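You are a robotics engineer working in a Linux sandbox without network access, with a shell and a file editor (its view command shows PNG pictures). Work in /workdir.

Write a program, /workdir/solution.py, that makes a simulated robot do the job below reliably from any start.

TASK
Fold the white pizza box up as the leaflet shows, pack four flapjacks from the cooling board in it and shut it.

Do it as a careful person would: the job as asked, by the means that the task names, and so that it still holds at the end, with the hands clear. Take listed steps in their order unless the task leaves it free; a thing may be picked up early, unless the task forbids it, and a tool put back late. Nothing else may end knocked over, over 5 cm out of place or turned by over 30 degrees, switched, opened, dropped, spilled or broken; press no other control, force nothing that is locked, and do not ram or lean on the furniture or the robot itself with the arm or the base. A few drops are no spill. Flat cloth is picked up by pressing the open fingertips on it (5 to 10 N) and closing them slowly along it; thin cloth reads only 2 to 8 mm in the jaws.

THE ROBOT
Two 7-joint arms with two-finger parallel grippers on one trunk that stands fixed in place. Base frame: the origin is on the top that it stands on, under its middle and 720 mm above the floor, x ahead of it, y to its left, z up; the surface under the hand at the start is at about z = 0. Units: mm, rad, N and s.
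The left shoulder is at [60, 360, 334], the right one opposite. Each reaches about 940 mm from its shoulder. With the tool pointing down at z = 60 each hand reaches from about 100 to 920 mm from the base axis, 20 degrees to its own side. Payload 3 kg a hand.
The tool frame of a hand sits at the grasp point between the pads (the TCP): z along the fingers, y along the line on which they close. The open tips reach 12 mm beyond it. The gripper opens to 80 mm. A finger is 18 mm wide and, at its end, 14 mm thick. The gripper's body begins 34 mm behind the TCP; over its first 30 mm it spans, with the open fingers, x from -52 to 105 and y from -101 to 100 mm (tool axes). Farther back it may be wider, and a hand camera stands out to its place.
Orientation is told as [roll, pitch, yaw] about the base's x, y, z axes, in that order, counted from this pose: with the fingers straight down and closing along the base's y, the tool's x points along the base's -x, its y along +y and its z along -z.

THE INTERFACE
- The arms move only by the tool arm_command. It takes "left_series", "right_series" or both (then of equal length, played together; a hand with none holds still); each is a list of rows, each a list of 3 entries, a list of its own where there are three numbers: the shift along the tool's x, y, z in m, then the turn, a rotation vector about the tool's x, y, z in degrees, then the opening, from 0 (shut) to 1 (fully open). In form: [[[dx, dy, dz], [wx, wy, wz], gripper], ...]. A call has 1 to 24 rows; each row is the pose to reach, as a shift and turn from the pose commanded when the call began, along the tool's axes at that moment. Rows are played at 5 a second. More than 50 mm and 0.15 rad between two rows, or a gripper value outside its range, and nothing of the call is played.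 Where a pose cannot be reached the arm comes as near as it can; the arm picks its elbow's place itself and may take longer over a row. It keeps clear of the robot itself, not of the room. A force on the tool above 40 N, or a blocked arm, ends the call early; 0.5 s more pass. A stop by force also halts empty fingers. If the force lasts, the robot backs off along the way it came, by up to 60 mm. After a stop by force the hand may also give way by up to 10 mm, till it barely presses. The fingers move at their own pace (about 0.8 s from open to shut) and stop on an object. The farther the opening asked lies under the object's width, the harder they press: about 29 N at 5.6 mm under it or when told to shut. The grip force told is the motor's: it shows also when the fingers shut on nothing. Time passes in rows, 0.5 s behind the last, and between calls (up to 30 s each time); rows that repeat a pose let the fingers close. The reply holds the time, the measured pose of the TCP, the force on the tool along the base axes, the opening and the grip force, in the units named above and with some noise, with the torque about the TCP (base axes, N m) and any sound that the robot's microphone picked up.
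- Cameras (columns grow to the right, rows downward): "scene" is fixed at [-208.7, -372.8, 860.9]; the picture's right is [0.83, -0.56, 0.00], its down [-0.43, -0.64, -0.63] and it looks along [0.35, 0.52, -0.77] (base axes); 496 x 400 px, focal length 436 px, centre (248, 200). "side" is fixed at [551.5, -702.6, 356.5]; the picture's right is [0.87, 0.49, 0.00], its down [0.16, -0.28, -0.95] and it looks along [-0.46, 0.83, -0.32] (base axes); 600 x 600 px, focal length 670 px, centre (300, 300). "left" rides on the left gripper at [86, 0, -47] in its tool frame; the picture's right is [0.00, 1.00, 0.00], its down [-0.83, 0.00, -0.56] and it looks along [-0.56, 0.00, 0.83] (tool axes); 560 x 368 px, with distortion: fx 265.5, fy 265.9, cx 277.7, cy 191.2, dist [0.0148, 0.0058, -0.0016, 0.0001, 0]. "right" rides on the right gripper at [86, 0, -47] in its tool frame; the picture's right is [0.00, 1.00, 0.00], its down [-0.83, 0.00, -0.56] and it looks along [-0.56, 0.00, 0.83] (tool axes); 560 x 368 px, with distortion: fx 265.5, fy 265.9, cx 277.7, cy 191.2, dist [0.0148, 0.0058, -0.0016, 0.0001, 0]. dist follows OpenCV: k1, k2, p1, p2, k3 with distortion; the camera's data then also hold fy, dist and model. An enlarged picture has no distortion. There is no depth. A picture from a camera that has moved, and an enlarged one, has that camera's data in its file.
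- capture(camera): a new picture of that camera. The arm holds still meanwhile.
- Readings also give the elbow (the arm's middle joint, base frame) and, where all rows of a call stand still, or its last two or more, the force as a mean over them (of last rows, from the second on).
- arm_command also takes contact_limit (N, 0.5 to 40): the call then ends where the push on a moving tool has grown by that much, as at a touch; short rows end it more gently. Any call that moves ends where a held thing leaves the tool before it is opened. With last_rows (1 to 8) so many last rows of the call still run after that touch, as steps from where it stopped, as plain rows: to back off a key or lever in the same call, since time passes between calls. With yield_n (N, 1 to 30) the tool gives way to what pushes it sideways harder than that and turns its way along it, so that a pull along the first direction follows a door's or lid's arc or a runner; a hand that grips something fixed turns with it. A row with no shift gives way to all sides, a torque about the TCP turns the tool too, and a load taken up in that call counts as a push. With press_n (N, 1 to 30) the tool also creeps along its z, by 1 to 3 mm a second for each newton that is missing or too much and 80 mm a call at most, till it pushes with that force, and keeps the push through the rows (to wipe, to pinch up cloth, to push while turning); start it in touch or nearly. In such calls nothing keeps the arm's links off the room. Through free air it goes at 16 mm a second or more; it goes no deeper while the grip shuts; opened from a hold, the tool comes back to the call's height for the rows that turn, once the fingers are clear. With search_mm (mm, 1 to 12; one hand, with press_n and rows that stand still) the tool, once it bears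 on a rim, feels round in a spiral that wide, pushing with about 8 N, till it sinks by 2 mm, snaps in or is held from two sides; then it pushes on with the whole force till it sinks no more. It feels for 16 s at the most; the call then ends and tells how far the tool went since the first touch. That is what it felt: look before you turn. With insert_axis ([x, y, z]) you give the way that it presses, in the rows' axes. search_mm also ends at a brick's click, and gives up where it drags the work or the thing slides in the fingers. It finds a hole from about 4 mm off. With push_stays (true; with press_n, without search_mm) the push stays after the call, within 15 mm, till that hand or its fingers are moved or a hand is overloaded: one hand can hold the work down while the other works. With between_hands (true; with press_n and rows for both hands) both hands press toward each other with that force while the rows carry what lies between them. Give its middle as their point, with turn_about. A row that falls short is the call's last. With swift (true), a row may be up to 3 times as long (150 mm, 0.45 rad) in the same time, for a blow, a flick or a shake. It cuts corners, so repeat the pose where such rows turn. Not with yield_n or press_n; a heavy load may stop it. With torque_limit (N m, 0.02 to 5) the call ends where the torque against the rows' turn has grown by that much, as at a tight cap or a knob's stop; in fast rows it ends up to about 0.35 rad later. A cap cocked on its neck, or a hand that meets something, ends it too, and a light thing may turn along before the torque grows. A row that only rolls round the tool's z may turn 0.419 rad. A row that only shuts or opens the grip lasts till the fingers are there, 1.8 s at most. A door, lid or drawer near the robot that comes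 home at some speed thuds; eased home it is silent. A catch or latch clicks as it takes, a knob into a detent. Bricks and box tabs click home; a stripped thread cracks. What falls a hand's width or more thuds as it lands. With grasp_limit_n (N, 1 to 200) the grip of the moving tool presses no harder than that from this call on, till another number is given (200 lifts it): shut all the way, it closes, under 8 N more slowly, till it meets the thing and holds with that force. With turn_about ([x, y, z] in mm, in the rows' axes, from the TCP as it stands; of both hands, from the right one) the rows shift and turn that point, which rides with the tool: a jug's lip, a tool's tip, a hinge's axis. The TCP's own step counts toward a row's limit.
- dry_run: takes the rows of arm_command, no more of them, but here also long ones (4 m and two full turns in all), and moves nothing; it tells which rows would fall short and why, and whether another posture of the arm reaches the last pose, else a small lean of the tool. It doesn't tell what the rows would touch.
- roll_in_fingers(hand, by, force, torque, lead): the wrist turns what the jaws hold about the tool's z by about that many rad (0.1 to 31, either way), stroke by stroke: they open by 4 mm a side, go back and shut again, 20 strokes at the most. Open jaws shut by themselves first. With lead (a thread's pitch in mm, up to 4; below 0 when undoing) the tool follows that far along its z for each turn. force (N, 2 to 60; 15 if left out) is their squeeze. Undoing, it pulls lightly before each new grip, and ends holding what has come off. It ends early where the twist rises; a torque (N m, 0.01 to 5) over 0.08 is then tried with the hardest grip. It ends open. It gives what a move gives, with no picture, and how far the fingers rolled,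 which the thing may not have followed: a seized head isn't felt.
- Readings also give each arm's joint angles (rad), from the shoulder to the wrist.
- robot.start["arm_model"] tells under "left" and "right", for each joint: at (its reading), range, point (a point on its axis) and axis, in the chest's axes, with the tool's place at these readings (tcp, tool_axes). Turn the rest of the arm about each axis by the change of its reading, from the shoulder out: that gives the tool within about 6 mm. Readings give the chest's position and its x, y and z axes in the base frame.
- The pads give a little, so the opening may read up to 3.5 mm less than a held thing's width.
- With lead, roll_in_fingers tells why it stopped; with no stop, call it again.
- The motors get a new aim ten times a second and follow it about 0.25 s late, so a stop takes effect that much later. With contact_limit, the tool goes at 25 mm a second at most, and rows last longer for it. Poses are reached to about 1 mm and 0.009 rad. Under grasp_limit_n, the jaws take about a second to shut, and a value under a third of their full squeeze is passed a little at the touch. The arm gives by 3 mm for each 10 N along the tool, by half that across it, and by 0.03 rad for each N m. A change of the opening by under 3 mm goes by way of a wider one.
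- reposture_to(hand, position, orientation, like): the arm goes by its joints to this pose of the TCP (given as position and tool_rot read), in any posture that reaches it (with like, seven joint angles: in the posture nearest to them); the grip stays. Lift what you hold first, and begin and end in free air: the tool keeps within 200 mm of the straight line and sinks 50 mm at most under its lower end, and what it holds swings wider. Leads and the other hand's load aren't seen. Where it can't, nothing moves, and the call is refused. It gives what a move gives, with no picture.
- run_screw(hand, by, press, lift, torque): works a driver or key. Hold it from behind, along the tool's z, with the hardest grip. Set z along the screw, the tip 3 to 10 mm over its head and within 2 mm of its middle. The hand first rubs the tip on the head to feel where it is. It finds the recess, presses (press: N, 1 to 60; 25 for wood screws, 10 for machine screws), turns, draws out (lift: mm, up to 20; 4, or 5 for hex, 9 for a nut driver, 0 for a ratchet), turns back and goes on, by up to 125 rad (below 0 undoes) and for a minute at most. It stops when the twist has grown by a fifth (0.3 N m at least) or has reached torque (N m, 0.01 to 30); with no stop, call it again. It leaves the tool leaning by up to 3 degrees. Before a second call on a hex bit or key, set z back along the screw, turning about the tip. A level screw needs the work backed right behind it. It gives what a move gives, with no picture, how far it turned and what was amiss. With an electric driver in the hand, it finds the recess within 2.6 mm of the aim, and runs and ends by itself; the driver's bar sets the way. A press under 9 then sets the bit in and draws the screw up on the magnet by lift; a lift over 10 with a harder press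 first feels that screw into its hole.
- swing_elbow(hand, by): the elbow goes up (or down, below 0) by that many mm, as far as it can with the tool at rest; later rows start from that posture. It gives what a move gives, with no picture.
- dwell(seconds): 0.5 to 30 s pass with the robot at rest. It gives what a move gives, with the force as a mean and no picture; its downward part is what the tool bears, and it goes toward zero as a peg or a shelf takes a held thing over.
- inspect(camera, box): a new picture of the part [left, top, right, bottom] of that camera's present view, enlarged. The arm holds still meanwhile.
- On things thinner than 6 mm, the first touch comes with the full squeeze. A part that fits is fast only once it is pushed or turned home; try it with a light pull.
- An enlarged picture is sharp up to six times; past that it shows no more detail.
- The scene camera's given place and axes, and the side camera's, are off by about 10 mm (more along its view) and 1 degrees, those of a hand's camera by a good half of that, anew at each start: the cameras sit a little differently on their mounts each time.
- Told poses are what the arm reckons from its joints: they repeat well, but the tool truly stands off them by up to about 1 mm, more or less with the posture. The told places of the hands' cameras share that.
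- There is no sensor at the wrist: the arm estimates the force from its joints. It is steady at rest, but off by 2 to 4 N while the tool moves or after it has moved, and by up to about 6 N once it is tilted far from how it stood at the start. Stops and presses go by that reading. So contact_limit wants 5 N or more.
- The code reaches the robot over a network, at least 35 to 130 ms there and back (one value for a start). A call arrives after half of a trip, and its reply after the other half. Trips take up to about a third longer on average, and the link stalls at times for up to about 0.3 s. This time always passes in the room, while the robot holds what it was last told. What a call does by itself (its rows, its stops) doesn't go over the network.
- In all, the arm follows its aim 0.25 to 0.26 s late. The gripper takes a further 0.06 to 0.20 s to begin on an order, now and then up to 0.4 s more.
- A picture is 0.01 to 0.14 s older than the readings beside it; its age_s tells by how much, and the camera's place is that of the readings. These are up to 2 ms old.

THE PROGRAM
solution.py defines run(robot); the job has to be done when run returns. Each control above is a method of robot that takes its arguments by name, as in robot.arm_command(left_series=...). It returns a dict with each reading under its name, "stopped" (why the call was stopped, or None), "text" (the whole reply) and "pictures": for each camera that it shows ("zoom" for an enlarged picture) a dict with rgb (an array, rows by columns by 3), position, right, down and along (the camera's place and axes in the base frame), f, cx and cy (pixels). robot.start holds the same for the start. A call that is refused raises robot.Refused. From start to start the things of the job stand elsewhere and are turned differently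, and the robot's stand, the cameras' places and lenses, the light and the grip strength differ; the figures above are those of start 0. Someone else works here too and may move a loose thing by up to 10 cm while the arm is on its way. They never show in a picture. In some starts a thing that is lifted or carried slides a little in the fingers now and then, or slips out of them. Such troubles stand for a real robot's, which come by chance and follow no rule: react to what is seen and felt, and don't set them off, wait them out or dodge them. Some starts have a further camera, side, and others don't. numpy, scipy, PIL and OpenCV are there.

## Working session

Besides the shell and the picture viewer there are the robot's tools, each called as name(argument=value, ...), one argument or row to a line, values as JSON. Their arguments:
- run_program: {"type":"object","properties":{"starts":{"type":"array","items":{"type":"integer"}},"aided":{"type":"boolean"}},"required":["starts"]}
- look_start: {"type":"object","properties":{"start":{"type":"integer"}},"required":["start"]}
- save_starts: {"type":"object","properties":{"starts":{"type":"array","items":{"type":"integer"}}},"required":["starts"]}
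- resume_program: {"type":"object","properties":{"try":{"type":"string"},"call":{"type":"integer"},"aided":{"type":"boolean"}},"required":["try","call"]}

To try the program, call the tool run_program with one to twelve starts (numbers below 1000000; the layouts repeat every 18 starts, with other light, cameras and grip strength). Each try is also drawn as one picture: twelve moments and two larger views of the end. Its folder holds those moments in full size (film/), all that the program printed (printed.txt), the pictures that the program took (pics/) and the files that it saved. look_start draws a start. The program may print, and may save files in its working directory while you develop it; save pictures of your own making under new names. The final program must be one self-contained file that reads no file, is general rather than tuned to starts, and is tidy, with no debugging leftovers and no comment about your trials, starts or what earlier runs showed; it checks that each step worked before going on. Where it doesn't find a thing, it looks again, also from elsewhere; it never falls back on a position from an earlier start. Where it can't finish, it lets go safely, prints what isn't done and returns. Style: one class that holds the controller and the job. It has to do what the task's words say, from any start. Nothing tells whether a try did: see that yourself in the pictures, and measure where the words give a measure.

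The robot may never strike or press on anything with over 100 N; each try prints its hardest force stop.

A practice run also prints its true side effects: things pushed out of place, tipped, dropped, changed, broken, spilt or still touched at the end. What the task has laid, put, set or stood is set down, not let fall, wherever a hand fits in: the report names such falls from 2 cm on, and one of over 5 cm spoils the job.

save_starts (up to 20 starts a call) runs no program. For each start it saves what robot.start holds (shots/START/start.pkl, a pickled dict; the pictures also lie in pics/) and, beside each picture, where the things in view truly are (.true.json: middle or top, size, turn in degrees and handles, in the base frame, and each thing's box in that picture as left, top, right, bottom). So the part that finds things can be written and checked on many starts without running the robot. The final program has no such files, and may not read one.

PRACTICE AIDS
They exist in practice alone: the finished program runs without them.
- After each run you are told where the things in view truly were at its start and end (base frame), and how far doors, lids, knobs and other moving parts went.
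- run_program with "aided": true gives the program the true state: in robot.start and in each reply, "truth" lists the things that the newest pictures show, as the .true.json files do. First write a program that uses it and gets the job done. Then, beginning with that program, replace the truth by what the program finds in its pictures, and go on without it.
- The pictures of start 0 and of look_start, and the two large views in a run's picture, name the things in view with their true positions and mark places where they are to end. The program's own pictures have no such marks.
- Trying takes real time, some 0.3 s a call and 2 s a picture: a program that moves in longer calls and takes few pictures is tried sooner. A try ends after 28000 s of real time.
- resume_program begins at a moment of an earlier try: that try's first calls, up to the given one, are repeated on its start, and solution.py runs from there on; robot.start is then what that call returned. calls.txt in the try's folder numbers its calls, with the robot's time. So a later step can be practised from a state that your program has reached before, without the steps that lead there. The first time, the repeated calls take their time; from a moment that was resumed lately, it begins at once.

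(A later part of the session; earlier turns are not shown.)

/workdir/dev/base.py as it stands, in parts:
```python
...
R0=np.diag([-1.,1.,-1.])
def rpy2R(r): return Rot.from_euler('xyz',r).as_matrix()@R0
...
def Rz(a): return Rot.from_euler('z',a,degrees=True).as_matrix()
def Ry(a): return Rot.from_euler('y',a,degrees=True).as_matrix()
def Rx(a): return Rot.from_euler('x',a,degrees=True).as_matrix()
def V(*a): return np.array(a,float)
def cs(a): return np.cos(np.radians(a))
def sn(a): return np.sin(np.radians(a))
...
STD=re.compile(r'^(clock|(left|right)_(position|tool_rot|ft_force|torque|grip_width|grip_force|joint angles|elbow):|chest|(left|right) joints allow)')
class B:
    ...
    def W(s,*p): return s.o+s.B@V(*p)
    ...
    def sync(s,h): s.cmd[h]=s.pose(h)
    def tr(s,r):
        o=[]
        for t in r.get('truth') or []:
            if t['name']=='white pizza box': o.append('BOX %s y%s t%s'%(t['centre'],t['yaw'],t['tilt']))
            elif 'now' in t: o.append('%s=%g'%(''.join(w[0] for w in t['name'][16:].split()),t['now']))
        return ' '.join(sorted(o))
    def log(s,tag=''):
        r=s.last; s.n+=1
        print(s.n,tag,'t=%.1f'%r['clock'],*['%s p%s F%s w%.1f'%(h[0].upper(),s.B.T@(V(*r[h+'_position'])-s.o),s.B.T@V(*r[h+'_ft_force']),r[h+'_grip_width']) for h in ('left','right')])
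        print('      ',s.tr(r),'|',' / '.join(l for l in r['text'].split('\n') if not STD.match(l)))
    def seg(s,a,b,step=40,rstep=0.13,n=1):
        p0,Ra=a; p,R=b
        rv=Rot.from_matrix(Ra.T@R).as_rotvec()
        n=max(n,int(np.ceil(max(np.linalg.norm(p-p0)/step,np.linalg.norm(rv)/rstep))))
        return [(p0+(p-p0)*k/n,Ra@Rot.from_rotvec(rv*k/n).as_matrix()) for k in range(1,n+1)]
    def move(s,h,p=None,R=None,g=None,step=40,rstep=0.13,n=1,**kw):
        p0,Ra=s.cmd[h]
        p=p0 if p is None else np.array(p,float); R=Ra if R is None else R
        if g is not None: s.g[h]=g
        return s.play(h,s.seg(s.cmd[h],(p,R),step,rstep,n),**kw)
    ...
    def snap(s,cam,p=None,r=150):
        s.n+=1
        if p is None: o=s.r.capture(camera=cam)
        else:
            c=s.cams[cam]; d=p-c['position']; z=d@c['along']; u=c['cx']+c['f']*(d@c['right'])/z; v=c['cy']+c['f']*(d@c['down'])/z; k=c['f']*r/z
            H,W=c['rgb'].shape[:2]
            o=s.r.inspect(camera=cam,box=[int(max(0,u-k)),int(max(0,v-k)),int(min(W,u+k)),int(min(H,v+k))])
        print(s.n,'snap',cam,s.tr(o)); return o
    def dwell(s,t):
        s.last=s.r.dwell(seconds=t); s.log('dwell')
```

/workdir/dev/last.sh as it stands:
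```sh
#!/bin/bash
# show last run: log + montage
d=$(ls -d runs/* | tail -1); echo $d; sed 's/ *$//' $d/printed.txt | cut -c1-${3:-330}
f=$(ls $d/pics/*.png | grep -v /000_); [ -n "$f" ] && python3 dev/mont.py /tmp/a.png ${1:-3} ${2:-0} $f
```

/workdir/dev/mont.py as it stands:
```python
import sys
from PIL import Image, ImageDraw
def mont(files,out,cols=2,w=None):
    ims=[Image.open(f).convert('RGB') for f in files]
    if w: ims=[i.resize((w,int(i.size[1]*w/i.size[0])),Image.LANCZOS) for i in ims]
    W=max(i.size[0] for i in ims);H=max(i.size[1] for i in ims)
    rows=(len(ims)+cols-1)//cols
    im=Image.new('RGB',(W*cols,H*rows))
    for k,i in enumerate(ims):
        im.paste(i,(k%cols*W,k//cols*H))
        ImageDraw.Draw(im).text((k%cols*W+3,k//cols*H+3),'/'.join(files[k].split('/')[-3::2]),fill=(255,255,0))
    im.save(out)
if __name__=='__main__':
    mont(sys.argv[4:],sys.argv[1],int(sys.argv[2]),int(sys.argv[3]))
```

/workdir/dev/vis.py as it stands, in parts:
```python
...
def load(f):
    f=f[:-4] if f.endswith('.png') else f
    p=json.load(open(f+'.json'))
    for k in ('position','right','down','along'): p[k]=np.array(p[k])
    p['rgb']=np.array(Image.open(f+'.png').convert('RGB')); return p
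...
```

```bash
cd /workdir; dev/last.sh | sed 's/L p.*R p/R p/; s/ bw=.*|/|/' | cut -c1-150 | paste - - | sed 's/stopped in row.*as was/TOUCH/'
```

```text
runs/007_start7	1 right  t=2.0 R p[ 60.2  -0.1 250.1] F[ 0.3  1.5 -0.5] w79.9
       BOX [180.0, -126.0, 2.0] y-82.0 t0|	2 right  t=3.8 R p[30.   0.  25.2] F[ 1.  -0.   0.6] w79.9
       BOX [180.0, -126.0, 2.0] y-82.0 t0|	3 right  t=5.5 R p[29.4  0.  18.1] F[-0.7  0.1  0.4] w79.9
       BOX [180.0, -126.0, 2.0] y-82.0 t0| TOUCH asked; the commanded pose no	4 right  t=6.9 R p[29.3  0.  18. ] F[-1.3 -0.5  5.2] w79.9
       BOX [180.0, -126.0, 2.0] y-82.0 t0| left_mean force: [0.36, -0.46, -1.87] / right_mean force: [-0.02, -0.93, 4.7]	5 right  t=11.4 R p[49.2 -2.6 17.8] F[-2.9  1.2  5.1] w79.9
       BOX [193.0, -126.0, 2.0] y-82.0 t0|	6 right  t=14.0 R p[68.4 -5.7 17.7] F[-2.3  0.5  4.7] w79.9
       BOX [206.0, -126.0, 2.0] y-82.0 t0|	7 right  t=14.8 R p[69.3 -5.8 46.5] F[-0.6 -0.3 -0.5] w79.9
       BOX [206.0, -126.0, 2.0] y-82.0 t0|	8 right  t=16.0 R p[29.8 -0.8 23.8] F[-0.4  0.3  0. ] w79.9
       BOX [206.0, -126.0, 2.0] y-82.0 t0|	9 right  t=17.8 R p[30.  -0.7 16.3] F[0.1 0.3 0.6] w79.9
       BOX [206.0, -126.0, 2.0] y-82.0 t0| TOUCH asked; the commanded pose no	10 right  t=19.1 R p[29.9 -0.5 16.2] F[-1.  -0.1  2.8] w79.9
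       BOX [206.0, -126.0, 2.0] y-82.0 t0| left_mean force: [-0.36, -0.21, -1.16] / right_mean force: [-0.59, -0.53, 3.68]	11 right  t=23.7 R p[49.3 -3.  16.2] F[-3.   2.1  3.6] w79.9
       BOX [216.0, -127.0, 2.0] y-82.0 t0|	12 right  t=26.2 R p[69.  -6.  16.2] F[-3.2  1.3  5.2] w79.9
       BOX [227.0, -127.0, 2.0] y-82.0 t0|	13 right  t=27.0 R p[68.7 -6.5 44.9] F[-0.   0.4 -1.4] w79.9
       BOX [227.0, -127.0, 2.0] y-82.0 t0|	14 right  t=28.5 R p[30.1  0.1 24.8] F[-0.4  0.7 -0.4] w0.0
       BOX [227.0, -127.0, 2.0] y-82.0 t0|	15 right  t=30.4 R p[29.2 -0.1 15.1] F[-0.9  1.1  1.2] w0.0
       BOX [227.0, -127.0, 2.0] y-82.0 t0| TOUCH asked; the commanded pose no	16 right  t=31.8 R p[29.3 -0.1 15. ] F[-1.1  1.3  3.8] w0.0
       BOX [227.0, -127.0, 2.0] y-82.0 t0| left_mean force: [0.59, -0.68, -0.71] / right_mean force: [-1.3, 1.06, 3.62]	17 right  t=36.4 R p[48.7 -3.2 15. ] F[-3.6  0.7  4.7] w0.0
       BOX [241.0, -127.0, 2.0] y-81.0 t0|	18 right  t=38.9 R p[69.1 -5.8 14.8] F[-2.4  0.8  4.3] w0.0
       BOX [255.0, -126.0, 2.0] y-81.0 t0|	19 right  t=39.7 R p[68.9 -5.4 44.3] F[-0.7 -0.4 -0.6] w0.0
       BOX [255.0, -127.0, 2.0] y-81.0 t0|	20 right  t=41.0 R p[30.3 -0.3 23.7] F[-0.8  0.5 -0.3] w79.9
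       BOX [255.0, -127.0, 2.0] y-81.0 t0|	21 right  t=42.9 R p[30.6  0.3 14.9] F[-0.4  0.6  0.5] w79.9
       BOX [255.0, -127.0, 2.0] y-81.0 t0| TOUCH asked; the commanded pose no	22 right  t=44.3 R p[30.6  0.3 14.8] F[-1.8  0.2  3.4] w79.9
       BOX [255.0, -127.0, 2.0] y-81.0 t0| left_mean force: [-0.82, -2.23, -0.4] / right_mean force: [-1.64, -0.16, 3.94]	23 right  t=48.8 R p[49.6 -3.3 14.7] F[-3.2  1.7  3.5] w79.9
       BOX [266.0, -126.0, 2.0] y-81.0 t0|	24 right  t=51.4 R p[69.7 -6.2 14.9] F[-3.7  0.3  4. ] w79.9
       BOX [274.0, -126.0, 2.0] y-81.0 t0|	25 right  t=52.2 R p[70.  -6.8 44.5] F[-0.3  0.  -0.6] w79.9
       BOX [274.0, -126.0, 2.0] y-81.0 t0|	26 right (0, 0) t=53.8 R p[  96.4 -192.3   20.9] F[-1.6  1.1 -0.5] w79.9
       BOX [274.0, -126.0, 2.0] y-81.0 t0|	27 right  t=55.5 R p[  96.6 -191.7   12.1] F[-0.9  0.2  0.6] w79.9
       BOX [274.0, -126.0, 2.0] y-81.0 t0| stops so far: 1, the hardest at 40 N / stopped in row 6 (right hand): the force on the tool passed its limi	28 right  t=56.9 R p[  96.7 -192.    12. ] F[-1.3  2.2  3.9] w79.9
       BOX [274.0, -126.0, 2.0] y-81.0 t0| left_mean force: [0.39, -0.47, -1.28] / right_mean force: [-1.28, 0.75, 3.96] / stops so far: 1, the hardes	[0.0, -0.003, 0.002]
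29 right  t=57.6 R p[  97.3 -192.    49.2] F[-0.5  0.3 -1.2] w79.9	       BOX [274.0, -126.0, 2.0] y-81.0 t0| stops so far: 1, the hardest at 40 N
30 right (5, 0) t=58.4 R p[  97.6 -191.4   25.4] F[0.1 1.3 0.1] w79.9	       BOX [274.0, -126.0, 2.0] y-81.0 t0| stops so far: 1, the hardest at 40 N
31 right  t=60.4 R p[  97.2 -191.4   16.6] F[-0.9 -0.4  1.3] w79.9	       BOX [274.0, -126.0, 2.0] y-81.0 t0| stops so far: 1, the hardest at 40 N / stopped in row 7 (right hand): the force on the tool changed by as m
32 right  t=61.7 R p[  97.3 -191.3   16.4] F[-0.6  1.6  3.4] w79.7	       BOX [274.0, -126.0, 2.0] y-81.0 t0| left_mean force: [0.49, -1.18, -1.25] / right_mean force: [-0.92, 1.06, 3.36] / stops so far: 1, the hardes
[0.084, 0.002, 0.002]	33 right  t=62.5 R p[  96.9 -192.    49.1] F[ 0.1  0.6 -0.5] w79.9
       BOX [274.0, -126.0, 2.0] y-81.0 t0| stops so far: 1, the hardest at 40 N	34 right (10, 0) t=63.4 R p[  96.7 -191.6   30.4] F[0.1 0.8 0. ] w79.9
       BOX [274.0, -126.0, 2.0] y-81.0 t0| stops so far: 1, the hardest at 40 N	35 right  t=65.2 R p[  96.2 -191.8   21.2] F[-0.9  1.2  1.4] w79.9
       BOX [274.0, -126.0, 2.0] y-81.0 t0| stops so far: 1, the hardest at 40 N / stopped in row 6 (right hand): the force on the tool changed by as m	36 right  t=66.5 R p[  96.4 -191.7   20.9] F[-1.4 -0.3  4.4] w79.9
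       BOX [274.0, -126.0, 2.0] y-81.0 t0| left_mean force: [0.24, -1.4, -1.1] / right_mean force: [-1.67, -0.41, 3.77] / stops so far: 1, the hardest	[0.17, -0.002, -0.007]
37 right  t=67.3 R p[  97.9 -192.2   49.5] F[-0.2  0.7 -1. ] w79.9	       BOX [274.0, -126.0, 2.0] y-81.0 t0| stops so far: 1, the hardest at 40 N
38 right (20, 0) t=68.4 R p[  98.4 -191.1   40. ] F[0.6 2.1 0.6] w79.9	       BOX [274.0, -126.0, 2.0] y-81.0 t0| stops so far: 1, the hardest at 40 N
39 right  t=70.4 R p[  98.7 -191.6   29.9] F[-0.3  0.7  0.8] w79.9	       BOX [274.0, -126.0, 2.0] y-81.0 t0| stops so far: 1, the hardest at 40 N / stopped in row 7 (right hand): the force on the tool changed by as m
40 right  t=71.8 R p[  98.6 -191.4   29.7] F[ 1.1 -0.6  4.1] w79.9	       BOX [274.0, -126.0, 2.0] y-81.0 t0| left_mean force: [0.13, -1.24, -1.55] / right_mean force: [0.78, -0.24, 3.89] / stops so far: 1, the hardes
[0.353, 0.0, 0.009]	41 right  t=72.6 R p[  96.2 -190.3   48.4] F[ 0.4  0.5 -0.6] w79.9
       BOX [274.0, -126.0, 2.0] y-81.0 t0| stops so far: 1, the hardest at 40 N	42 right (0, 5) t=73.7 R p[  96.9 -191.5   20.9] F[ 0.7  0.7 -0.3] w79.9
       BOX [274.0, -126.0, 2.0] y-81.0 t0| stops so far: 1, the hardest at 40 N	43 right  t=75.5 R p[  96.6 -191.2   13. ] F[0.5 0.2 0.8] w79.9
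       BOX [274.0, -126.0, 2.0] y-81.0 t0| stops so far: 1, the hardest at 40 N / stopped in row 6 (right hand): the force on the tool changed by as m	44 right  t=76.9 R p[  96.6 -191.3   12.6] F[-0.9 -0.1  4.7] w79.9
       BOX [274.0, -126.0, 2.0] y-81.0 t0| left_mean force: [-0.66, 0.26, -1.46] / right_mean force: [-0.7, 0.08, 4.06] / stops so far: 1, the hardest	[0.0, 0.084, -0.004]
45 right  t=77.6 R p[  97.5 -191.5   49.4] F[-0.1  0.7 -1.1] w79.9	       BOX [274.0, -126.0, 2.0] y-81.0 t0| stops so far: 1, the hardest at 40 N
46 right (0, 10) t=78.5 R p[  96.8 -190.9   20.8] F[-0.3 -0.6 -0.2] w79.9	       BOX [274.0, -126.0, 2.0] y-81.0 t0| stops so far: 1, the hardest at 40 N
47 right  t=80.4 R p[  98.2 -191.2   13.7] F[0.8 0.5 0. ] w79.9	       BOX [274.0, -126.0, 2.0] y-81.0 t0| stops so far: 1, the hardest at 40 N / stopped in row 6 (right hand): the force on the tool changed by as m
48 right  t=82.2 R p[  98.1 -191.2   13.4] F[-1.   1.7  3.4] w79.9	       BOX [274.0, -126.0, 2.0] y-81.0 t0| left_mean force: [-0.03, -0.47, -0.52] / right_mean force: [-1.08, 1.37, 3.33] / stops so far: 1, the harde
[0.0, 0.176, -0.002]	49 right  t=83.0 R p[  96.5 -191.9   47.8] F[ 1.4  1.2 -0.8] w79.9
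       BOX [274.0, -126.0, 2.0] y-81.0 t0| stops so far: 1, the hardest at 40 N	50 right (0, 20) t=84.0 R p[  96.8 -191.4   20.4] F[-0.4 -0.2 -0.5] w79.9
       BOX [274.0, -126.0, 2.0] y-81.0 t0| stops so far: 1, the hardest at 40 N	51 right  t=85.5 R p[  97.  -191.6   14.2] F[0.5 0.1 2.1] w79.9
       BOX [274.0, -126.0, 2.0] y-81.0 t0| stops so far: 1, the hardest at 40 N / stopped in row 5 (right hand): the force on the tool changed by as m	52 right  t=86.9 R p[  97.1 -191.7   14.2] F[-0.9 -0.8  4.1] w79.9
       BOX [274.0, -126.0, 2.0] y-81.0 t0| left_mean force: [1.16, -1.61, -1.64] / right_mean force: [-0.5, -0.59, 3.87] / stops so far: 1, the hardes	[0.0, 0.349, -0.003]
53 right  t=87.7 R p[  96.5 -191.1   49.3] F[ 0.4  0.1 -0.2] w79.9	       BOX [274.0, -126.0, 2.0] y-81.0 t0| stops so far: 1, the hardest at 40 N
54 right (0, 30) t=88.9 R p[  97.  -191.7   21.5] F[-0.2  0.  -1.1] w79.9	       BOX [274.0, -126.0, 2.0] y-81.0 t0| stops so far: 1, the hardest at 40 N
55 right  t=90.5 R p[  97.3 -191.5   14.9] F[-0.8  0.5  0.8] w79.9	       BOX [274.0, -126.0, 2.0] y-81.0 t0| stops so far: 1, the hardest at 40 N / stopped in row 5 (right hand): the force on the tool changed by as m
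56 right  t=91.9 R p[  97.1 -191.5   14.8] F[ 2.2 -0.6  3.5] w79.9	       BOX [274.0, -126.0, 2.0] y-81.0 t0| left_mean force: [0.58, -0.59, -2.28] / right_mean force: [1.13, 0.35, 4.4] / stops so far: 1, the hardest 
[-0.002, 0.52, 0.007]	57 right  t=92.7 R p[  96.8 -191.6   49. ] F[ 0.6 -0.2 -0.1] w79.9
       BOX [274.0, -126.0, 2.0] y-81.0 t0| stops so far: 1, the hardest at 40 N	58 right (0, 40) t=93.6 R p[  96.2 -191.9   21.1] F[ 0.3 -0.1  0.9] w79.9
       BOX [274.0, -126.0, 2.0] y-81.0 t0| stops so far: 1, the hardest at 40 N	59 right  t=95.3 R p[  96.6 -191.6   15. ] F[-0.5 -0.7  1.8] w79.9
       BOX [274.0, -126.0, 2.0] y-81.0 t0| stops so far: 1, the hardest at 40 N / stopped in row 6 (right hand): the force on the tool changed by as m	60 right  t=96.7 R p[  96.1 -191.6   15. ] F[ 1.2 -0.6  3.6] w79.9
       BOX [274.0, -126.0, 2.0] y-81.0 t0| left_mean force: [0.51, 0.49, -1.2] / right_mean force: [0.99, -0.92, 4.02] / stops so far: 1, the hardest 	[-0.002, 0.698, -0.002]
61 right  t=97.5 R p[  96.5 -191.9   48.5] F[0.9 0.2 0.1] w79.9	       BOX [274.0, -126.0, 2.0] y-81.0 t0| stops so far: 1, the hardest at 40 N
62 right  t=101.1 R p[ 54.8  -0.4 119.9] F[-0.6  0.1 -0.9] w79.9	       BOX [274.0, -126.0, 2.0] y-81.0 t0| stops so far: 1, the hardest at 40 N
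63 right  t=104.3 R p[54.9  0.3 60. ] F[0.  0.  0.6] w79.9	       BOX [274.0, -126.0, 2.0] y-81.0 t0| stops so far: 1, the hardest at 40 N
64 left  t=106.0 R p[54.8  0.4 60.1] F[0.2 0.1 0.2] w79.9	       BOX [274.0, -126.0, 2.0] y-81.0 t0| stops so far: 1, the hardest at 40 N
65 left  t=107.6 R p[54.8  0.4 60.1] F[-0.   1.   0.4] w79.9	       BOX [274.0, -126.0, 2.0] y-81.0 t0| stops so far: 1, the hardest at 40 N
66 left  t=109.2 R p[54.9  0.3 60.1] F[-0.5  0.7  0.2] w79.9	       BOX [274.0, -126.0, 2.0] y-81.0 t0| left hand out of reach, approached as far as the arm can: row 5 (row 5: the arm would meet the other arm; s
67 left  t=110.0 R p[54.8  0.3 60.1] F[-0.7  0.7  0.3] w79.9	       BOX [274.0, -126.0, 2.0] y-81.0 t0| left hand out of reach, approached as far as the arm can: row 1 (row 1: the arm would meet the other arm; s
68 snap side BOX [274.0, -126.0, 2.0] y-81.0 t0 bw=0 fw=0 l=-0 lbe=0.1 llw=0 ls=0.1 rbe=0.1 rlw=0 rs=0.1 wt=-0	
```

View /tmp/a.png

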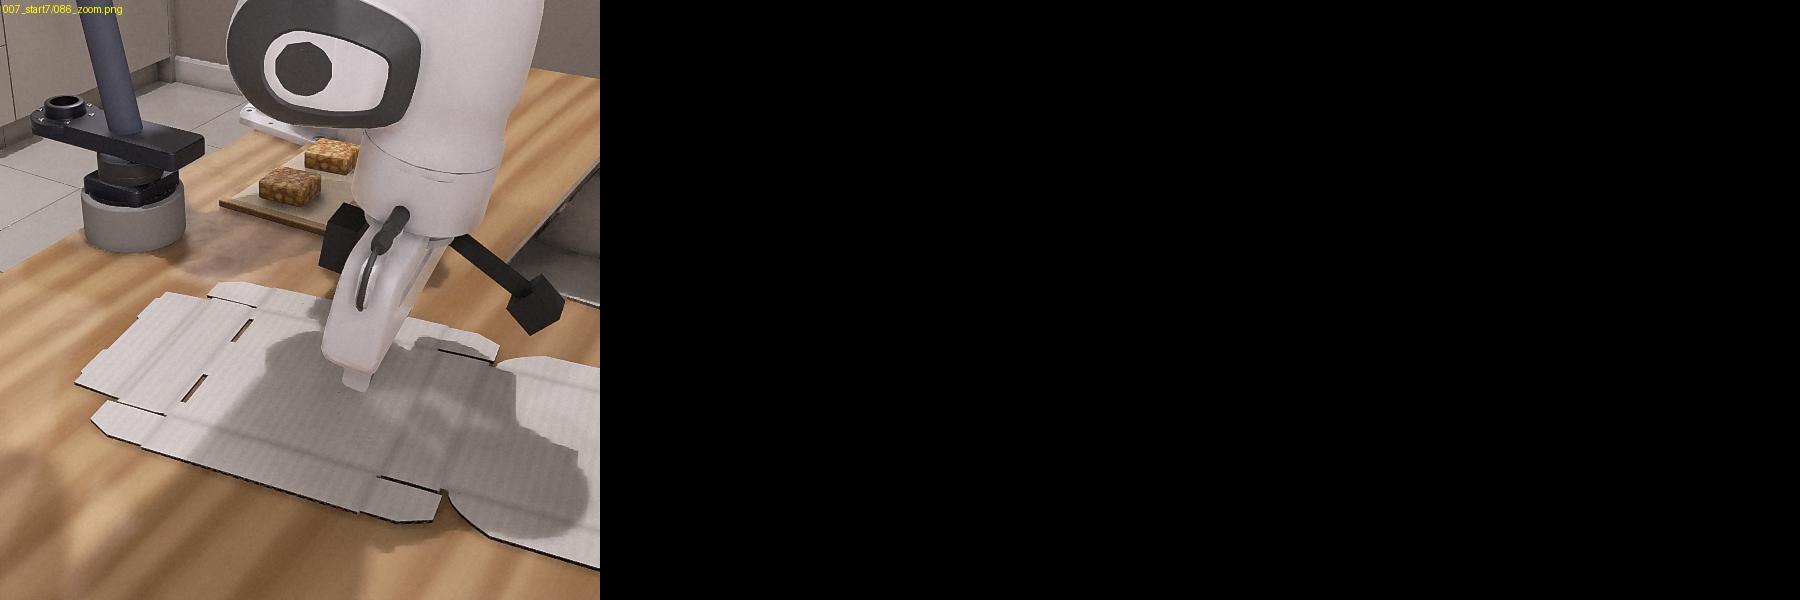

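```bash
cd /workdir && grep -A1 -E "^6[67] " runs/007_start7/printed.txt | cut -c1-60 | grep left; python3 - <<'E'
s=open('dev/base.py').read()
a=s.index("    def log(s"); b=s.index("    def seg(s")
s=s[:a]+'''    def log(s,tag=''):
        r=s.last; s.n+=1
        s.hist.append({k:v for k,v in r.items() if k!='pictures'}); pickle.dump(s.hist,open('hist.pkl','wb'))
        hs=[h for h in ('left','right') if tag.startswith(h)] or ('left','right')
        x=' / '.join(l for l in r['text'].split('\\n') if not STD.match(l) and 'stops so far' not in l and 'mean force' not in l and 'still pressing' not in l)
        x=re.sub(r'stopped in row (\\d+) .*as much as was asked.*?tool got',r'TOUCH\\1',x).replace('out of reach, approached as far as the arm can','OOR')
        print(s.n,tag,'t=%.0f'%r['clock'],*['%s F%s w%.1f'%(s.B.T@(V(*r[h+'_position'])-s.o),s.B.T@V(*r.get(h+'_mean force',r[h+'_ft_force'])),r[h+'_grip_width']) for h in hs],s.tr(r),'|',x)
'''+s[b:]
s=s.replace("s.n=0\n","s.n=0; s.hist=[]; s.seen={}\n")
a=s.index("    def tr(s"); b=s.index("    def log(s")
s=s[:a]+'''    def tr(s,r):
        o=[]
        for t in r.get('truth') or []:
            if t['name']=='white pizza box':
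                x='BOX(%d,%d,%d y%d t%d)'%(*t['centre'],t['yaw']+90,t['tilt'])
                if s.seen.get('box')!=x: o.append(x)
                s.seen['box']=x
            elif 'now' in t:
                k=''.join(w[0] for w in t['name'][16:].split())
                if abs(s.seen.get(k,0)-t['now'])>0.6: o.append('%s=%g'%(k,t['now'])); s.seen[k]=t['now']
        return ' '.join(sorted(o))
'''+s[b:]
open('dev/base.py','w').write(s)
E
cat dev/base.py > solution.py; cat >> solution.py <<'E'
def run(robot):
    b=B(robot); b.cams=robot.start['pictures']
    b.o=V(0,0,0); b.B=np.eye(3)
    b.move('left',[300,350,400],R0)
    b.move('left',[230,150,250],R0)
    b.move('right',[400,-150,250],R0)
    for pr,Rr in (([370,-150,130],Rz(90)@R0),([400,-130,130],Ry(15)@Rz(180)@R0),([400,-170,130],Rx(25)@Rz(90)@R0),([350,-170,130],Rx(15)@R0)):
        b.move('right',pr,Rr)
        for pl,Rl in (([270,130,130],Rz(-90)@R0),([270,120,130],Rx(-25)@Rz(-90)@R0),([200,90,130],Ry(-12)@R0),([260,120,130],Rx(-30)@Rz(90)@R0)):
            b.move('left',pl); b.move('left',pl,R0); b.move('left',pl,Rl)
            b.move('left',V(*pr)-[60,0,0],step=12)
            b.move('left',pl)
    b.move('right',[500,-300,250],R0)
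    for Rl in (R0,Rz(-90)@R0):
      for z in (60,150):
        b.move('left',[230,0,150]);b.move('left',[230,0,z],Rl); b.move('left',[130,0,z],step=8);b.move('left',[230,0,z])
    print(robot.dry_run(left_series=[[[0.2,0,0],[0,0,0],1],[[.3,.3,-.1],[0,0,0],1]]))
    print(' '*3000)
E
```

```text
66 left  t=109.2 L p[-31.  199.  219.8] F[ 0.2 -0.3 -1.4] w7
67 left  t=110.0 L p[-31.2 198.9 219.7] F[ 0.4 -0.7 -1.1] w7
```

run_program(
  starts=[2],
  aided=true,
)

```text
start 2: the program ran to its end; ended at 247 s after 109 calls; force stops 4, the hardest at 55 N; side effects: none; picture: runs/008_start2/film.png
truly, at the start (base frame, mm): white pizza box middle [170.0, -125.0, 2.0], turned -99.0 degrees; flapjack middle [202.0, 226.0, 19.0], turned -91.0 degrees; white pizza box inside top [171.0, -126.0, 3.0], turned -99.0 degrees; flapjack middle [98.0, 226.0, 19.0], turned -84.0 degrees; flapjack middle [202.0, 134.0, 19.0], turned -83.0 degrees; flapjack middle [98.0, 134.0, 19.0], turned -87.0 degrees; leaflet middle [452.0, 299.0, 133.0], turned -88.0 degrees; white pizza box lid flap middle [454.0, -169.0, 2.0], turned to 0.0 degrees (shut 90.0, open 0.0); white pizza box left lid wing middle [379.0, -70.0, 2.0], turned to 0.0 degrees (shut 90.0, open 0.0); white pizza box lid middle [364.0, -155.0, 2.0], turned to 0.0 degrees (shut 90.0, open 0.0)
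truly, at the end (base frame, mm): white pizza box middle [170.0, -125.0, 2.0], turned -99.0 degrees; flapjack middle [202.0, 226.0, 19.0], turned -91.0 degrees; white pizza box inside top [171.0, -126.0, 3.0], turned -99.0 degrees; flapjack middle [98.0, 226.0, 19.0], turned -84.0 degrees; flapjack middle [202.0, 134.0, 19.0], turned -83.0 degrees; flapjack middle [98.0, 134.0, 19.0], turned -87.0 degrees; white pizza box left side middle [184.0, -31.0, 2.0], turned to 0.0 degrees (shut 90.0, open 0.0); white pizza box left back ear middle [283.0, -46.0, 2.0], turned to 0.0 degrees (shut 90.0, open 0.0); white pizza box left front ear middle [84.0, -16.0, 2.0], turned to 0.0 degrees (shut 90.0, open 0.0); white pizza box back wall middle [269.0, -141.0, 2.0], turned to -0.0 degrees (shut 90.0, open 0.0); white pizza box front wall middle [70.0, -110.0, 2.0], turned to -0.0 degrees (shut 90.0, open 0.0); cooling board middle [150.0, 180.0, 4.0], turned -90.0 degrees; white pizza box wall top middle [48.0, -107.0, 2.0], turned to 0.0 degrees (shut 90.0, open 0.0); white pizza box inner wall middle [26.0, -103.0, 2.0], turned to 0.0 degrees (shut 90.0, open 0.0); white pizza box left lid wing middle [379.0, -70.0, 2.0], turned to 0.0 degrees (shut 90.0, open 0.0); white pizza box right side middle [155.0, -220.0, 2.0], turned to 0.0 degrees (shut 90.0, open 0.0)
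truly, parts that move: white pizza box lid flap turns from 90 (shut) to 0 (open) degrees: 0 at the start, 0 to 0 on the way, 0 at the end; white pizza box left lid wing turns from 90 (shut) to 0 (open) degrees: 0 at the start, 0 to 0 on the way, 0 at the end; white pizza box lid turns from 90 (shut) to 0 (open) degrees: 0 at the start, 0 to 0 on the way, 0 at the end; white pizza box left side turns from 90 (shut) to 0 (open) degrees: 0 at the start, 0 to 0 on the way, 0 at the end; white pizza box left back ear turns from 90 (shut) to 0 (open) degrees: 0 at the start, 0 to 0 on the way, 0 at the end; white pizza box left front ear turns from 90 (shut) to 0 (open) degrees: 0 at the start, 0 to 0 on the way, 0 at the end; white pizza box back wall turns from 90 (shut) to 0 (open) degrees: -0 at the start, -0 to -0 on the way, -0 at the end; white pizza box front wall turns from 90 (shut) to 0 (open) degrees: -0 at the start, -0 to -0 on the way, -0 at the end
```

```bash
cd /workdir && dev/last.sh 3 0 700| grep -E "OOR|stop|text" | sed 's/hand OOR: row [0-9]* (row [0-9]*://'
```

```text
8 left  t=18 [294.7 -43.7 130.3] F[ 1.5 -0.6  0.7] w79.9  | left  the arm would meet the other arm; short by 14.0 mm and 0.0 rad)
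13 left  t=31 [300.  -78.5 130.3] F[0.  0.3 1.1] w79.9  | left  the arm would meet the other arm; short by 12.0 mm and 0.0 rad)
18 left  t=41 [261.1 -43.8 129.5] F[-1.4 -1.1  0.6] w79.9  | left  the arm would meet the other arm; short by 14.0 mm and 0.0 rad)
23 left  t=51 [290.  -40.8 129.8] F[-0.4 -0.3  0.7] w79.9  | left  the arm would meet the other arm; short by 5.0 mm and 0.0 rad)
29 left  t=66 [305.1  -2.6 130.4] F[ 0.8 -0.3  0.6] w79.9  | left  the arm would meet the other arm; short by 15.0 mm and 0.0 rad)
34 left  t=79 [325.  -55.9 130.7] F[ 0.7 -0.5  1.8] w79.9  | stopped in row 18 (right hand): the force on the tool passed its limit at 55 N (the readings are from after the stop) (hand on the other arm); the commanded pose is now the measured one
39 left  t=90 [304.6 -72.6 129.3] F[ 1.  -1.1  1.7] w79.9  | left  the arm would meet the other arm; short by 6.0 mm and 0.0 rad)
44 left  t=101 [330.2 -79.1 136.7] F[ 1.3 -1.5  0.7] w79.9  | stopped in row 20 (right hand): the force on the tool passed its limit at 54 N (the readings are from after the stop) (hand on the other arm); the commanded pose is now the measured one
50 left  t=119 [ 326.4 -121.8  125.4] F[-0.3 -0.2  0.7] w79.9  | left  the arm would meet the other arm; short by 10.0 mm and 0.0 rad)
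61 left  t=146 [ 313.2 -121.1  128.2] F[ 0.8 -1.2  0.6] w79.9  | stopped in row 23 (left hand): the force on the tool passed its limit at 49 N (the readings are from after the stop) (hand on the other arm); the commanded pose is now the measured one
73 left  t=176 [283.9 -85.5 129.9] F[ 0.9 -0.9  1. ] w79.9  | left  the arm would meet the other arm; short by 4.0 mm and 0.0 rad)
84 left  t=204 [ 277.9 -132.9  128. ] F[0.6 0.9 1.1] w79.9  | left  the arm would meet the other arm; short by 3.0 mm and 0.0 rad) / stopped in row 22 (right hand): the force on the tool passed its limit at 42 N (the readings are from after the stop) (hand on the other arm); the commanded pose is now the measured one
97 left  t=231 [229.4   1.1  92.8] F[ 0.3 -0.8  0.7] w79.9  | left  joint 5, 6 at its end (1 is at the shoulder); short by 29.0 mm and 0.0 rad)
98 left  t=232 [228.9   1.8 100.4] F[ 0.2 -0.1 -0.1] w79.9  | left  joint 5, 6 at its end (1 is at the shoulder); short by 21.0 mm and 0.017 rad)
99 left  t=234 [192.7   2.3 116.6] F[ 0.5 -0.3  0.6] w79.9  | left  joint 5, 6 at its end (1 is at the shoulder); short by 9.0 mm and 0.017 rad)
100 left  t=234 [198.9   2.9 120.7] F[-0.2  0.3  0. ] w79.9  | left  joint 5, 6 at its end (1 is at the shoulder); short by 18.0 mm and 0.017 rad)
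101 left  t=235 [202.6   3.6 123. ] F[ 0.6 -0.3  0.1] w79.9  | left  joint 5, 6 at its end (1 is at the shoulder); short by 17.0 mm and 0.0 rad)
105 left  t=244 [229.5   0.4  98.6] F[ 0.4 -0.5 -0.7] w79.9  | left  joint 5, 6 at its end (1 is at the shoulder); short by 21.0 mm and 0.017 rad)
106 left  t=244 [228.9   2.1 105.6] F[ 0.4  0.  -0.2] w79.9  | left  joint 5, 6 at its end (1 is at the shoulder); short by 19.0 mm and 0.017 rad)
107 left  t=246 [186.3   1.8 123. ] F[ 0.5 -1.3  1.2] w79.9  | left  joint 5, 6 at its end (1 is at the shoulder); short by 8.0 mm and 0.017 rad)
108 left  t=247 [193.5   2.9 126. ] F[ 0.  -0.6  0.6] w79.9  | left  joint 5, 6 at its end (1 is at the shoulder); short by 18.0 mm and 0.0 rad)
{'stopped': None, 'text': 'left hand would fall short: row 2 (row 2: joint 6, 7 at its end (1 is at the shoulder); short by 210.0 mm and 0.0 rad; another posture of the arm reaches the last pose)', 'left hand would fall short': 'row 2 (row 2: joint 6, 7 at its end (1 is at the shoulder); short by 210.0 mm and 0.0 rad; another posture of the arm reaches the last pose)', 'truth': [{'name': 'white pizza box', 'centre': [170.0, -125.0, 2.0], 'size': [153.0, 163.0, 3.0], 'yaw': -99.0, 'tilt': 0, 'foot_top_z': [0.0, 3.0]}, {'name': 'flapjack', 'centre': [202.0, 226.0, 19.0], 'size': [46.0, 52.0, 21.0], 'yaw': -91.0, 'tilt': 0, 'foot_top_z': [8.0, 29.0]}, {'name': 'white pizza box inside', 'top': [
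```

```bash
cd /workdir && cat > dev/kin.py <<'E'
import numpy as np, pickle, mujoco
from scipy.spatial.transform import Rotation as Rot
from base import *
AM=pickle.load(open('/workdir/shots/0/start.pkl','rb'))['arm_model']
LIM=np.array(AM['right']['range'])
def arm_xml(h):
    m=1 if h=='right' else -1
    return f'''<body name="{h}0" pos="0.06 {-0.36*m} 0.001">
 <geom name="{h}_l0" type="capsule" fromto="0 0 0.03 0 0 0.1" size="0.075"/>
 <body pos="0 0 0.333"><joint name="{h}1"/><geom name="{h}_l1" type="capsule" fromto="0 0 -0.2 0 0 -0.05" size="0.06"/>
 <body quat="1 -1 0 0"><joint name="{h}2"/><geom name="{h}_l2" type="capsule" fromto="0 0 -0.07 0 0 0.07" size="0.06"/>
 <body pos="0 -0.316 0" quat="1 1 0 0"><joint name="{h}3"/><geom name="{h}_l3" type="capsule" fromto="0 0 -0.22 0 0 -0.07" size="0.06"/>
 <body pos="0.0825 0 0" quat="1 1 0 0"><joint name="{h}4"/><geom name="{h}_l4" type="capsule" fromto="0 0 -0.06 0 0 0.06" size="0.058"/>
 <body pos="-0.0825 0.384 0" quat="1 -1 0 0"><joint name="{h}5"/><geom name="{h}_l5a" type="capsule" fromto="0 0 -0.31 0 0 -0.21" size="0.058"/>
   <geom name="{h}_l5b" type="capsule" fromto="0 0.06 -0.2 0 0.095 -0.04" size="0.03"/><geom name="{h}_l5c" type="cylinder" fromto="0 0.015 0 0 0.125 0" size="0.049"/>
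 <body quat="1 1 0 0"><joint name="{h}6"/><geom name="{h}_l6a" type="cylinder" fromto="0 0 -0.02 0 0 0.05" size="0.048"/><geom name="{h}_l6b" type="cylinder" fromto="0.088 -0.052 0 0.088 0.08 0" size="0.044"/>
   <geom name="{h}_l6c" type="capsule" fromto="0 0 0.005 0.088 0.02 0" size="0.045"/>
 <body pos="0.088 0 0" quat="1 1 0 0"><joint name="{h}7"/><geom name="{h}_l7" type="cylinder" fromto="0 0 0.05 0 0 0.107" size="0.044"/>
 <body name="{h}_tcp" pos="0 0 0.207" euler="0 0 180">
   <geom name="{h}_nub" type="box" pos="0 0.06 -0.125" size="0.03 0.028 0.018"/>
   <geom name="{h}_hand" type="mesh" mesh="hand"/>
   <geom name="{h}_bbox" type="box" pos="-0.04 0 -0.06" size="0.012 0.02 0.018"/>
   <geom name="{h}_cam" type="box" pos="0.087 0 -0.067" euler="0 -34 0" size="0.014 0.014 0.014"/>
   <geom name="{h}_stalk" type="capsule" fromto="0.03 0 -0.092 0.08 0 -0.07" size="0.007"/>
   <body><joint name="{h}f1" type="slide" axis="0 1 0"/><geom name="{h}_f1" type="mesh" mesh="fing"/><geom name="{h}_t1" type="box" pos="0 0.0067 0.0033" size="0.0088 0.0067 0.0087"/></body>
   <body euler="0 0 180"><joint name="{h}f2" type="slide" axis="0 1 0"/><geom name="{h}_f2" type="mesh" mesh="fing"/><geom name="{h}_t2" type="box" pos="0 0.0067 0.0033" size="0.0088 0.0067 0.0087"/></body>
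 </body></body></body></body></body></body></body></body></body>'''
def vs(L): return ' '.join('%g'%(c/1000) for p in L for c in p)
HAND=[(sx*x,sy*y,z) for sx in(-1,1) for sy in(-1,1) for x,y,z in((17,96,-34),(21,101,-42),(28,99,-95),(28,88,-106))]
FING=[(sx*x,y,z) for sx in(-1,1) for x,y,z in((9,9,-5.4),(9,15,-5.4),(10.5,25,-22),(10.5,25,-34),(10.5,11,-34))]
XML=f'''<mujoco><compiler angle="degree"/><default><geom contype="0" conaffinity="0"/></default><asset><mesh name="hand" vertex="{vs(HAND)}"/><mesh name="fing" vertex="{vs(FING)}"/></asset><worldbody>
<geom name="w_table" type="box" pos="0.3 0 -0.02" size="0.4 0.8 0.02"/>
<geom name="w_foot" type="cylinder" fromto="0 0 0 0 0 0.09" size="0.05"/>
<geom name="w_bracket" type="box" pos="-0.01 0 0.10" size="0.085 0.035 0.015"/>
<geom name="w_pole" type="capsule" fromto="0 0 0.1 -0.12 0 0.9" size="0.022"/>
<geom name="w_board" type="box" pos="0.125 0.18 0.004" size="0.12 0.11 0.004"/>
<geom name="w_cakes" type="box" pos="0.125 0.18 0.019" size="0.105 0.072 0.011"/>
<geom name="w_leaflet" type="mesh" mesh="leaf"/>
{arm_xml('left')}{arm_xml('right')}</worldbody><asset><mesh name="leaf" vertex="{vs([(x,y,z) for y in (68,530) for x,z in ((325 if y<100 else 295,0),(570,0),(475 if y<100 else 445,265),(540,265))])}"/></asset></mujoco>'''
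M=mujoco.MjModel.from_xml_string(XML); D=mujoco.MjData(M)
def std(h,q):
    m=1 if h=='right' else -1
    return np.array([m*q[0],q[1],m*q[2],-q[3],m*q[4],np.pi-q[5],m*q[6]])
SG={h:np.array([m,1,m,-1,m,-1,m]) for h,m in(('right',1),('left',-1))}
OFF={'left':0,'right':9}
def setq(h,q,w=None):
    D.qpos[OFF[h]:OFF[h]+7]=std(h,q)
    if w is not None: D.qpos[OFF[h]+7:OFF[h]+9]=w/2000
    mujoco.mj_kinematics(M,D)
def fk(h,q):
    setq(h,q); b=D.body(h+'_tcp'); return b.xpos*1000,b.xmat.reshape(3,3).copy()
def jac(h):
    p=D.body(h+'_tcp').xpos; a=D.xaxis[OFF[h]:OFF[h]+7]; c=D.xanchor[OFF[h]:OFF[h]+7]
    return np.r_[np.cross(a,p-c).T,a.T]*SG[h]
G={k:[i for i in range(M.ngeom) if M.geom(i).name.startswith(k)] for k in('left','right','w')}
def mind(A,Bq,skip=None):
    best=(200,'','')
    for i in A:
        for j in Bq:
            if np.linalg.norm(D.geom_xpos[i]-D.geom_xpos[j])-M.geom_rbound[i]-M.geom_rbound[j]>best[0]/1000: continue
            if skip and skip(M.geom(i).name,M.geom(j).name): continue
            d=mujoco.mj_geomDistance(M,D,i,j,0.2,None)*1000
            if d<best[0]: best=(round(d,1),M.geom(i).name,M.geom(j).name)
    return best
E
cd dev; python3 - <<'E'
from kin import *
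np.set_printoptions(precision=2)
H=pickle.load(open('../runs/008_start2/hist.pkl','rb'))
for i,r in enumerate(H):
    if 'other arm' in r['text'] or i in(0,3,54,59,64,70,75,80,85,90,95):
        e=[]
        for h in('left','right'):
            p,R=fk(h,r[h+'_joint angles']); setq(h,r[h+'_joint angles'],r[h+'_grip_width']); e+=[np.linalg.norm(p-r[h+'_position']),Rot.from_matrix(R.T@rpy2R(r[h+'_tool_rot'])).magnitude()]
        print(i+1,'HIT' if 'hand on' in r['text'] else 'meet' if 'meet' in r['text'] else '',np.array(e) if i==0 else '',mind(G['left'],G['right']),np.array(r['left_joint angles']),np.array(r['right_joint angles']))
E
```

```text
1  [0.33 0.   0.54 0.  ] (200, '', '') [-0.21 -1.09  0.17  2.73  0.15  1.5  -0.14] [ 0.46  0.4   0.09  1.56 -0.04  1.18  0.56]
4   (121.0, 'left_hand', 'right_l5c') [ 0.17 -1.1   0.8   2.96  0.75  1.23  0.3 ] [ 0.65 -0.08 -0.06  2.81 -0.01  0.42 -0.97]
8 meet  (-8.1, 'left_l6c', 'right_l5c') [-0.93 -0.33  2.04  2.49  0.56  0.57 -0.92] [ 0.65 -0.08 -0.06  2.81 -0.01  0.42 -0.97]
13 meet  (18.4, 'left_hand', 'right_bbox') [ 0.4   0.25  0.74  2.54  0.92  0.04 -1.39] [ 0.65 -0.08 -0.05  2.81 -0.01  0.42 -0.97]
18 meet  (-3.6, 'left_hand', 'right_hand') [-0.47 -0.73  1.78  2.54  0.98  0.62  0.53] [ 0.65 -0.08 -0.05  2.81 -0.01  0.42 -0.97]
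23 meet  (23.1, 'left_cam', 'right_nub') [-0.76 -0.37  1.89  2.58  1.77  0.53  1.15] [ 0.65 -0.08 -0.05  2.81 -0.01  0.42 -0.97]
29 meet  (0.2, 'left_hand', 'right_hand') [-0.22  0.18  1.15  2.6  -0.35  0.5  -0.34] [ 0.65  0.08 -0.09  2.53  0.21  0.76 -2.76]
34 HIT  (-4.7, 'left_hand', 'right_hand') [ 0.26  0.27  0.85  2.54  1.15 -0.04 -1.57] [ 0.62  0.07 -0.11  2.55  0.28  0.75 -2.81]
39 meet  (-2.3, 'left_l6c', 'right_l5c') [-0.67 -0.79  1.86  2.4   0.99  0.67  0.45] [ 0.62  0.08 -0.11  2.55  0.27  0.75 -2.81]
44 HIT  (-6.8, 'left_hand', 'right_hand') [ 0.14  0.39  1.    2.42  1.42 -0.1   1.24] [ 0.59  0.07 -0.12  2.56  0.37  0.74 -2.89]
50 meet  (2.9, 'left_l6c', 'right_l5c') [ 0.25  0.49  0.81  2.19 -0.59  0.7  -0.13] [ 0.52 -0.04 -0.13  2.76  1.23  0.49 -2.21]
55   (0.0, 'left_bbox', 'right_hand') [ 0.76  0.38  0.36  2.29  0.64  0.13 -1.12] [ 0.52 -0.04 -0.13  2.76  1.23  0.49 -2.21]
60   (200, '', '') [ 0.17 -0.67  1.4   2.99  1.06  0.52  0.54] [ 0.52 -0.04 -0.13  2.76  1.23  0.49 -2.22]
61 HIT  (-5.7, 'left_hand', 'right_hand') [-0.81 -0.74  2.    2.28  0.91  0.58  0.51] [ 0.48 -0.03 -0.17  2.74  1.14  0.59 -2.28]
65   (200, '', '') [ 0.   -0.47  1.02  3.02  1.76  0.65  1.  ] [ 0.48 -0.03 -0.17  2.74  1.15  0.58 -2.27]
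71   (164.1, 'left_hand', 'right_hand') [-0.04 -0.45  1.11  2.95  0.81  0.57  0.3 ] [ 0.45 -0.17  0.01  2.91  0.98  0.42 -0.43]
73 meet  (-10.0, 'left_l6b', 'right_l5c') [ 0.18  0.34  0.89  2.38 -0.47  0.61 -0.13] [ 0.45 -0.17  0.01  2.91  0.98  0.42 -0.43]
76   (156.2, 'left_hand', 'right_hand') [-0.11 -0.45  1.19  2.92  0.85  0.57  0.27] [ 0.45 -0.17  0.01  2.91  0.98  0.42 -0.43]
81   (200, '', '') [ 0.46 -0.37  0.89  3.02  1.82  0.37 -1.95] [ 0.45 -0.17  0.01  2.91  0.98  0.42 -0.43]
84 HIT  (-2.8, 'left_hand', 'right_cam') [-0.75 -0.7   2.01  2.3   0.84  0.55  0.64] [ 0.42 -0.17 -0.04  2.88  0.94  0.52 -0.56]
86   (179.8, 'left_hand', 'right_hand') [ 0.05 -0.48  1.26  3.03  1.    0.29  0.31] [ 0.42 -0.17 -0.04  2.89  0.94  0.5  -0.54]
91   (200, '', '') [-1.07  0.5   1.97  2.89  1.92 -0.13  0.47] [ 0.42 -0.17 -0.04  2.89  0.94  0.51 -0.54]
96   (130.9, 'left_l5c', 'right_l2') [ 0.65  0.61  0.63  2.16  2.48 -0.58 -1.37] [ 0.12 -0.05 -0.14  2.42  0.21  0.83 -0.24]
```

```bash
cd /workdir && cat dev/base.py > solution.py; cat >> solution.py <<'E'
def run(robot):
    b=B(robot); b.cams={'side':robot.capture(camera='side')['pictures']['side']}
    b.move('right',b.W(30,-45,30),b.B@Rx(15)@Rz(90)@R0,g=.8)
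    b.move('right',b.W(30,-45,19))
    b.move('right',b.W(30,-45,12),step=1,contact_limit=5)
    b.move('right',n=5,press_n=15,push_stays=True)
    b.move('left',b.W(-20,140,150),b.B@Rz(-90)@R0,g=0)
    b.move('left',b.W(-20,130,16))
    b.move('left',b.W(-20,130,9),step=.7,contact_limit=5)
    b.move('left',n=3,press_n=3)
    z0=b.cmd['left'][0][2]
    b.move('left',b.W(-20,130,z0+.9),n=3)
    for v in (125,124,123,122,121): b.move('left',b.W(-20,v,z0+.9),n=3)
    L=36.3
    for a in (3,6,10,15,20,30,40):
        b.move('left',b.W(-20,76+L*cs(a)+8.8,z0+.9+L*sn(a)),n=4,tag=str(a))
    b.snap('side',b.W(0,50,30),120)
    b.move('left',b.W(-20,130,z0+25),n=4)
    b.dwell(2); b.dwell(5); b.dwell(10)
    print(' '*3000)
E
```

```text
(no output)
```

resume_program(
  try="007_start7",
  call=65,
  aided=true,
)

```text
start 7: the program ran to its end; ended at 160 s after 27 calls; force stops 2, the hardest at 40 N; side effects: bake box is still touched; picture: runs/009_start7/film.png
truly, at the start (base frame, mm): white pizza box middle [180.0, -126.0, 2.0], turned -82.0 degrees; flapjack middle [98.0, 226.0, 19.0], turned -84.0 degrees; white pizza box inside top [182.0, -126.0, 3.0], turned -82.0 degrees; flapjack middle [202.0, 226.0, 19.0], turned -91.0 degrees; flapjack middle [202.0, 134.0, 19.0], turned -83.0 degrees; flapjack middle [98.0, 134.0, 19.0], turned -87.0 degrees; white pizza box left lid wing middle [366.0, -14.0, 2.0], turned to 0.0 degrees (shut 90.0, open 0.0); leaflet middle [441.0, 305.0, 133.0], turned -93.0 degrees; white pizza box lid flap middle [465.0, -88.0, 2.0], turned to 0.0 degrees (shut 90.0, open 0.0); white pizza box left back ear middle [267.0, -18.0, 2.0], turned to 0.0 degrees (shut 90.0, open 0.0); white pizza box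 lid middle [375.0, -100.0, 2.0], turned to 0.0 degrees (shut 90.0, open 0.0); white pizza box back wall middle [280.0, -113.0, 2.0], turned to -0.0 degrees (shut 90.0, open 0.0); white pizza box right lid wing middle [389.0, -185.0, 2.0], turned to 0.0 degrees (shut 90.0, open 0.0); white pizza box left side middle [168.0, -31.0, 2.0], turned to 0.0 degrees (shut 90.0, open 0.0); cooling board middle [150.0, 180.0, 4.0], turned -90.0 degrees; white pizza box right back ear middle [292.0, -207.0, 2.0], turned to 0.0 degrees (shut 90.0, open 0.0)
truly, at the end (base frame, mm): white pizza box middle [275.0, -128.0, 2.0], turned -81.0 degrees; flapjack middle [98.0, 226.0, 19.0], turned -84.0 degrees; white pizza box inside top [277.0, -127.0, 3.0], turned -81.0 degrees; flapjack middle [202.0, 226.0, 19.0], turned -91.0 degrees; flapjack middle [202.0, 134.0, 19.0], turned -83.0 degrees; flapjack middle [98.0, 134.0, 19.0], turned -87.0 degrees; white pizza box left side middle [260.0, -33.0, 2.0], turned to 0.1 degrees (shut 90.0, open 0.0); white pizza box right side middle [290.0, -222.0, 2.0], turned to 0.1 degrees (shut 90.0, open 0.0); white pizza box back wall middle [375.0, -112.0, 2.0], turned to 0.0 degrees (shut 90.0, open 0.0); white pizza box right back ear middle [389.0, -206.0, 2.0], turned to 0.1 degrees (shut 90.0, open 0.0); white pizza box left front ear middle [160.0, -49.0, 2.0], turned to 0.1 degrees (shut 90.0, open 0.0); white pizza box left back ear middle [359.0, -18.0, 2.0], turned to 0.1 degrees (shut 90.0, open 0.0); white pizza box front wall middle [176.0, -144.0, 2.0], turned to 0.0 degrees (shut 90.0, open 0.0); white pizza box right front ear middle [190.0, -238.0, 2.0], turned to -0.0 degrees (shut 90.0, open 0.0); white pizza box wall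 top middle [154.0, -147.0, 2.0], turned to -0.0 degrees (shut 90.0, open 0.0); white pizza box lid middle [469.0, -97.0, 2.0], turned to -0.0 degrees (shut 90.0, open 0.0)
truly, parts that move: white pizza box left lid wing turns from 90 (shut) to 0 (open) degrees: 0 at the start, 0 to 0 on the way, 0 at the end; white pizza box lid flap turns from 90 (shut) to 0 (open) degrees: 0 at the start, 0 to 0 on the way, 0 at the end; white pizza box left back ear turns from 90 (shut) to 0 (open) degrees: 0 at the start, 0 to 0.1 on the way, 0.1 at the end; white pizza box lid turns from 90 (shut) to 0 (open) degrees: 0 at the start, -0.1 to 0 on the way, -0 at the end; white pizza box back wall turns from 90 (shut) to 0 (open) degrees: -0 at the start, -0 to 0.1 on the way, 0 at the end; white pizza box right lid wing turns from 90 (shut) to 0 (open) degrees: 0 at the start, 0 to 0 on the way, 0 at the end; white pizza box left side turns from 90 (shut) to 0 (open) degrees: 0 at the start, 0 to 0.2 on the way, 0.1 at the end; white pizza box right back ear turns from 90 (shut) to 0 (open) degrees: 0 at the start, 0 to 0.1 on the way, 0.1 at the end
```

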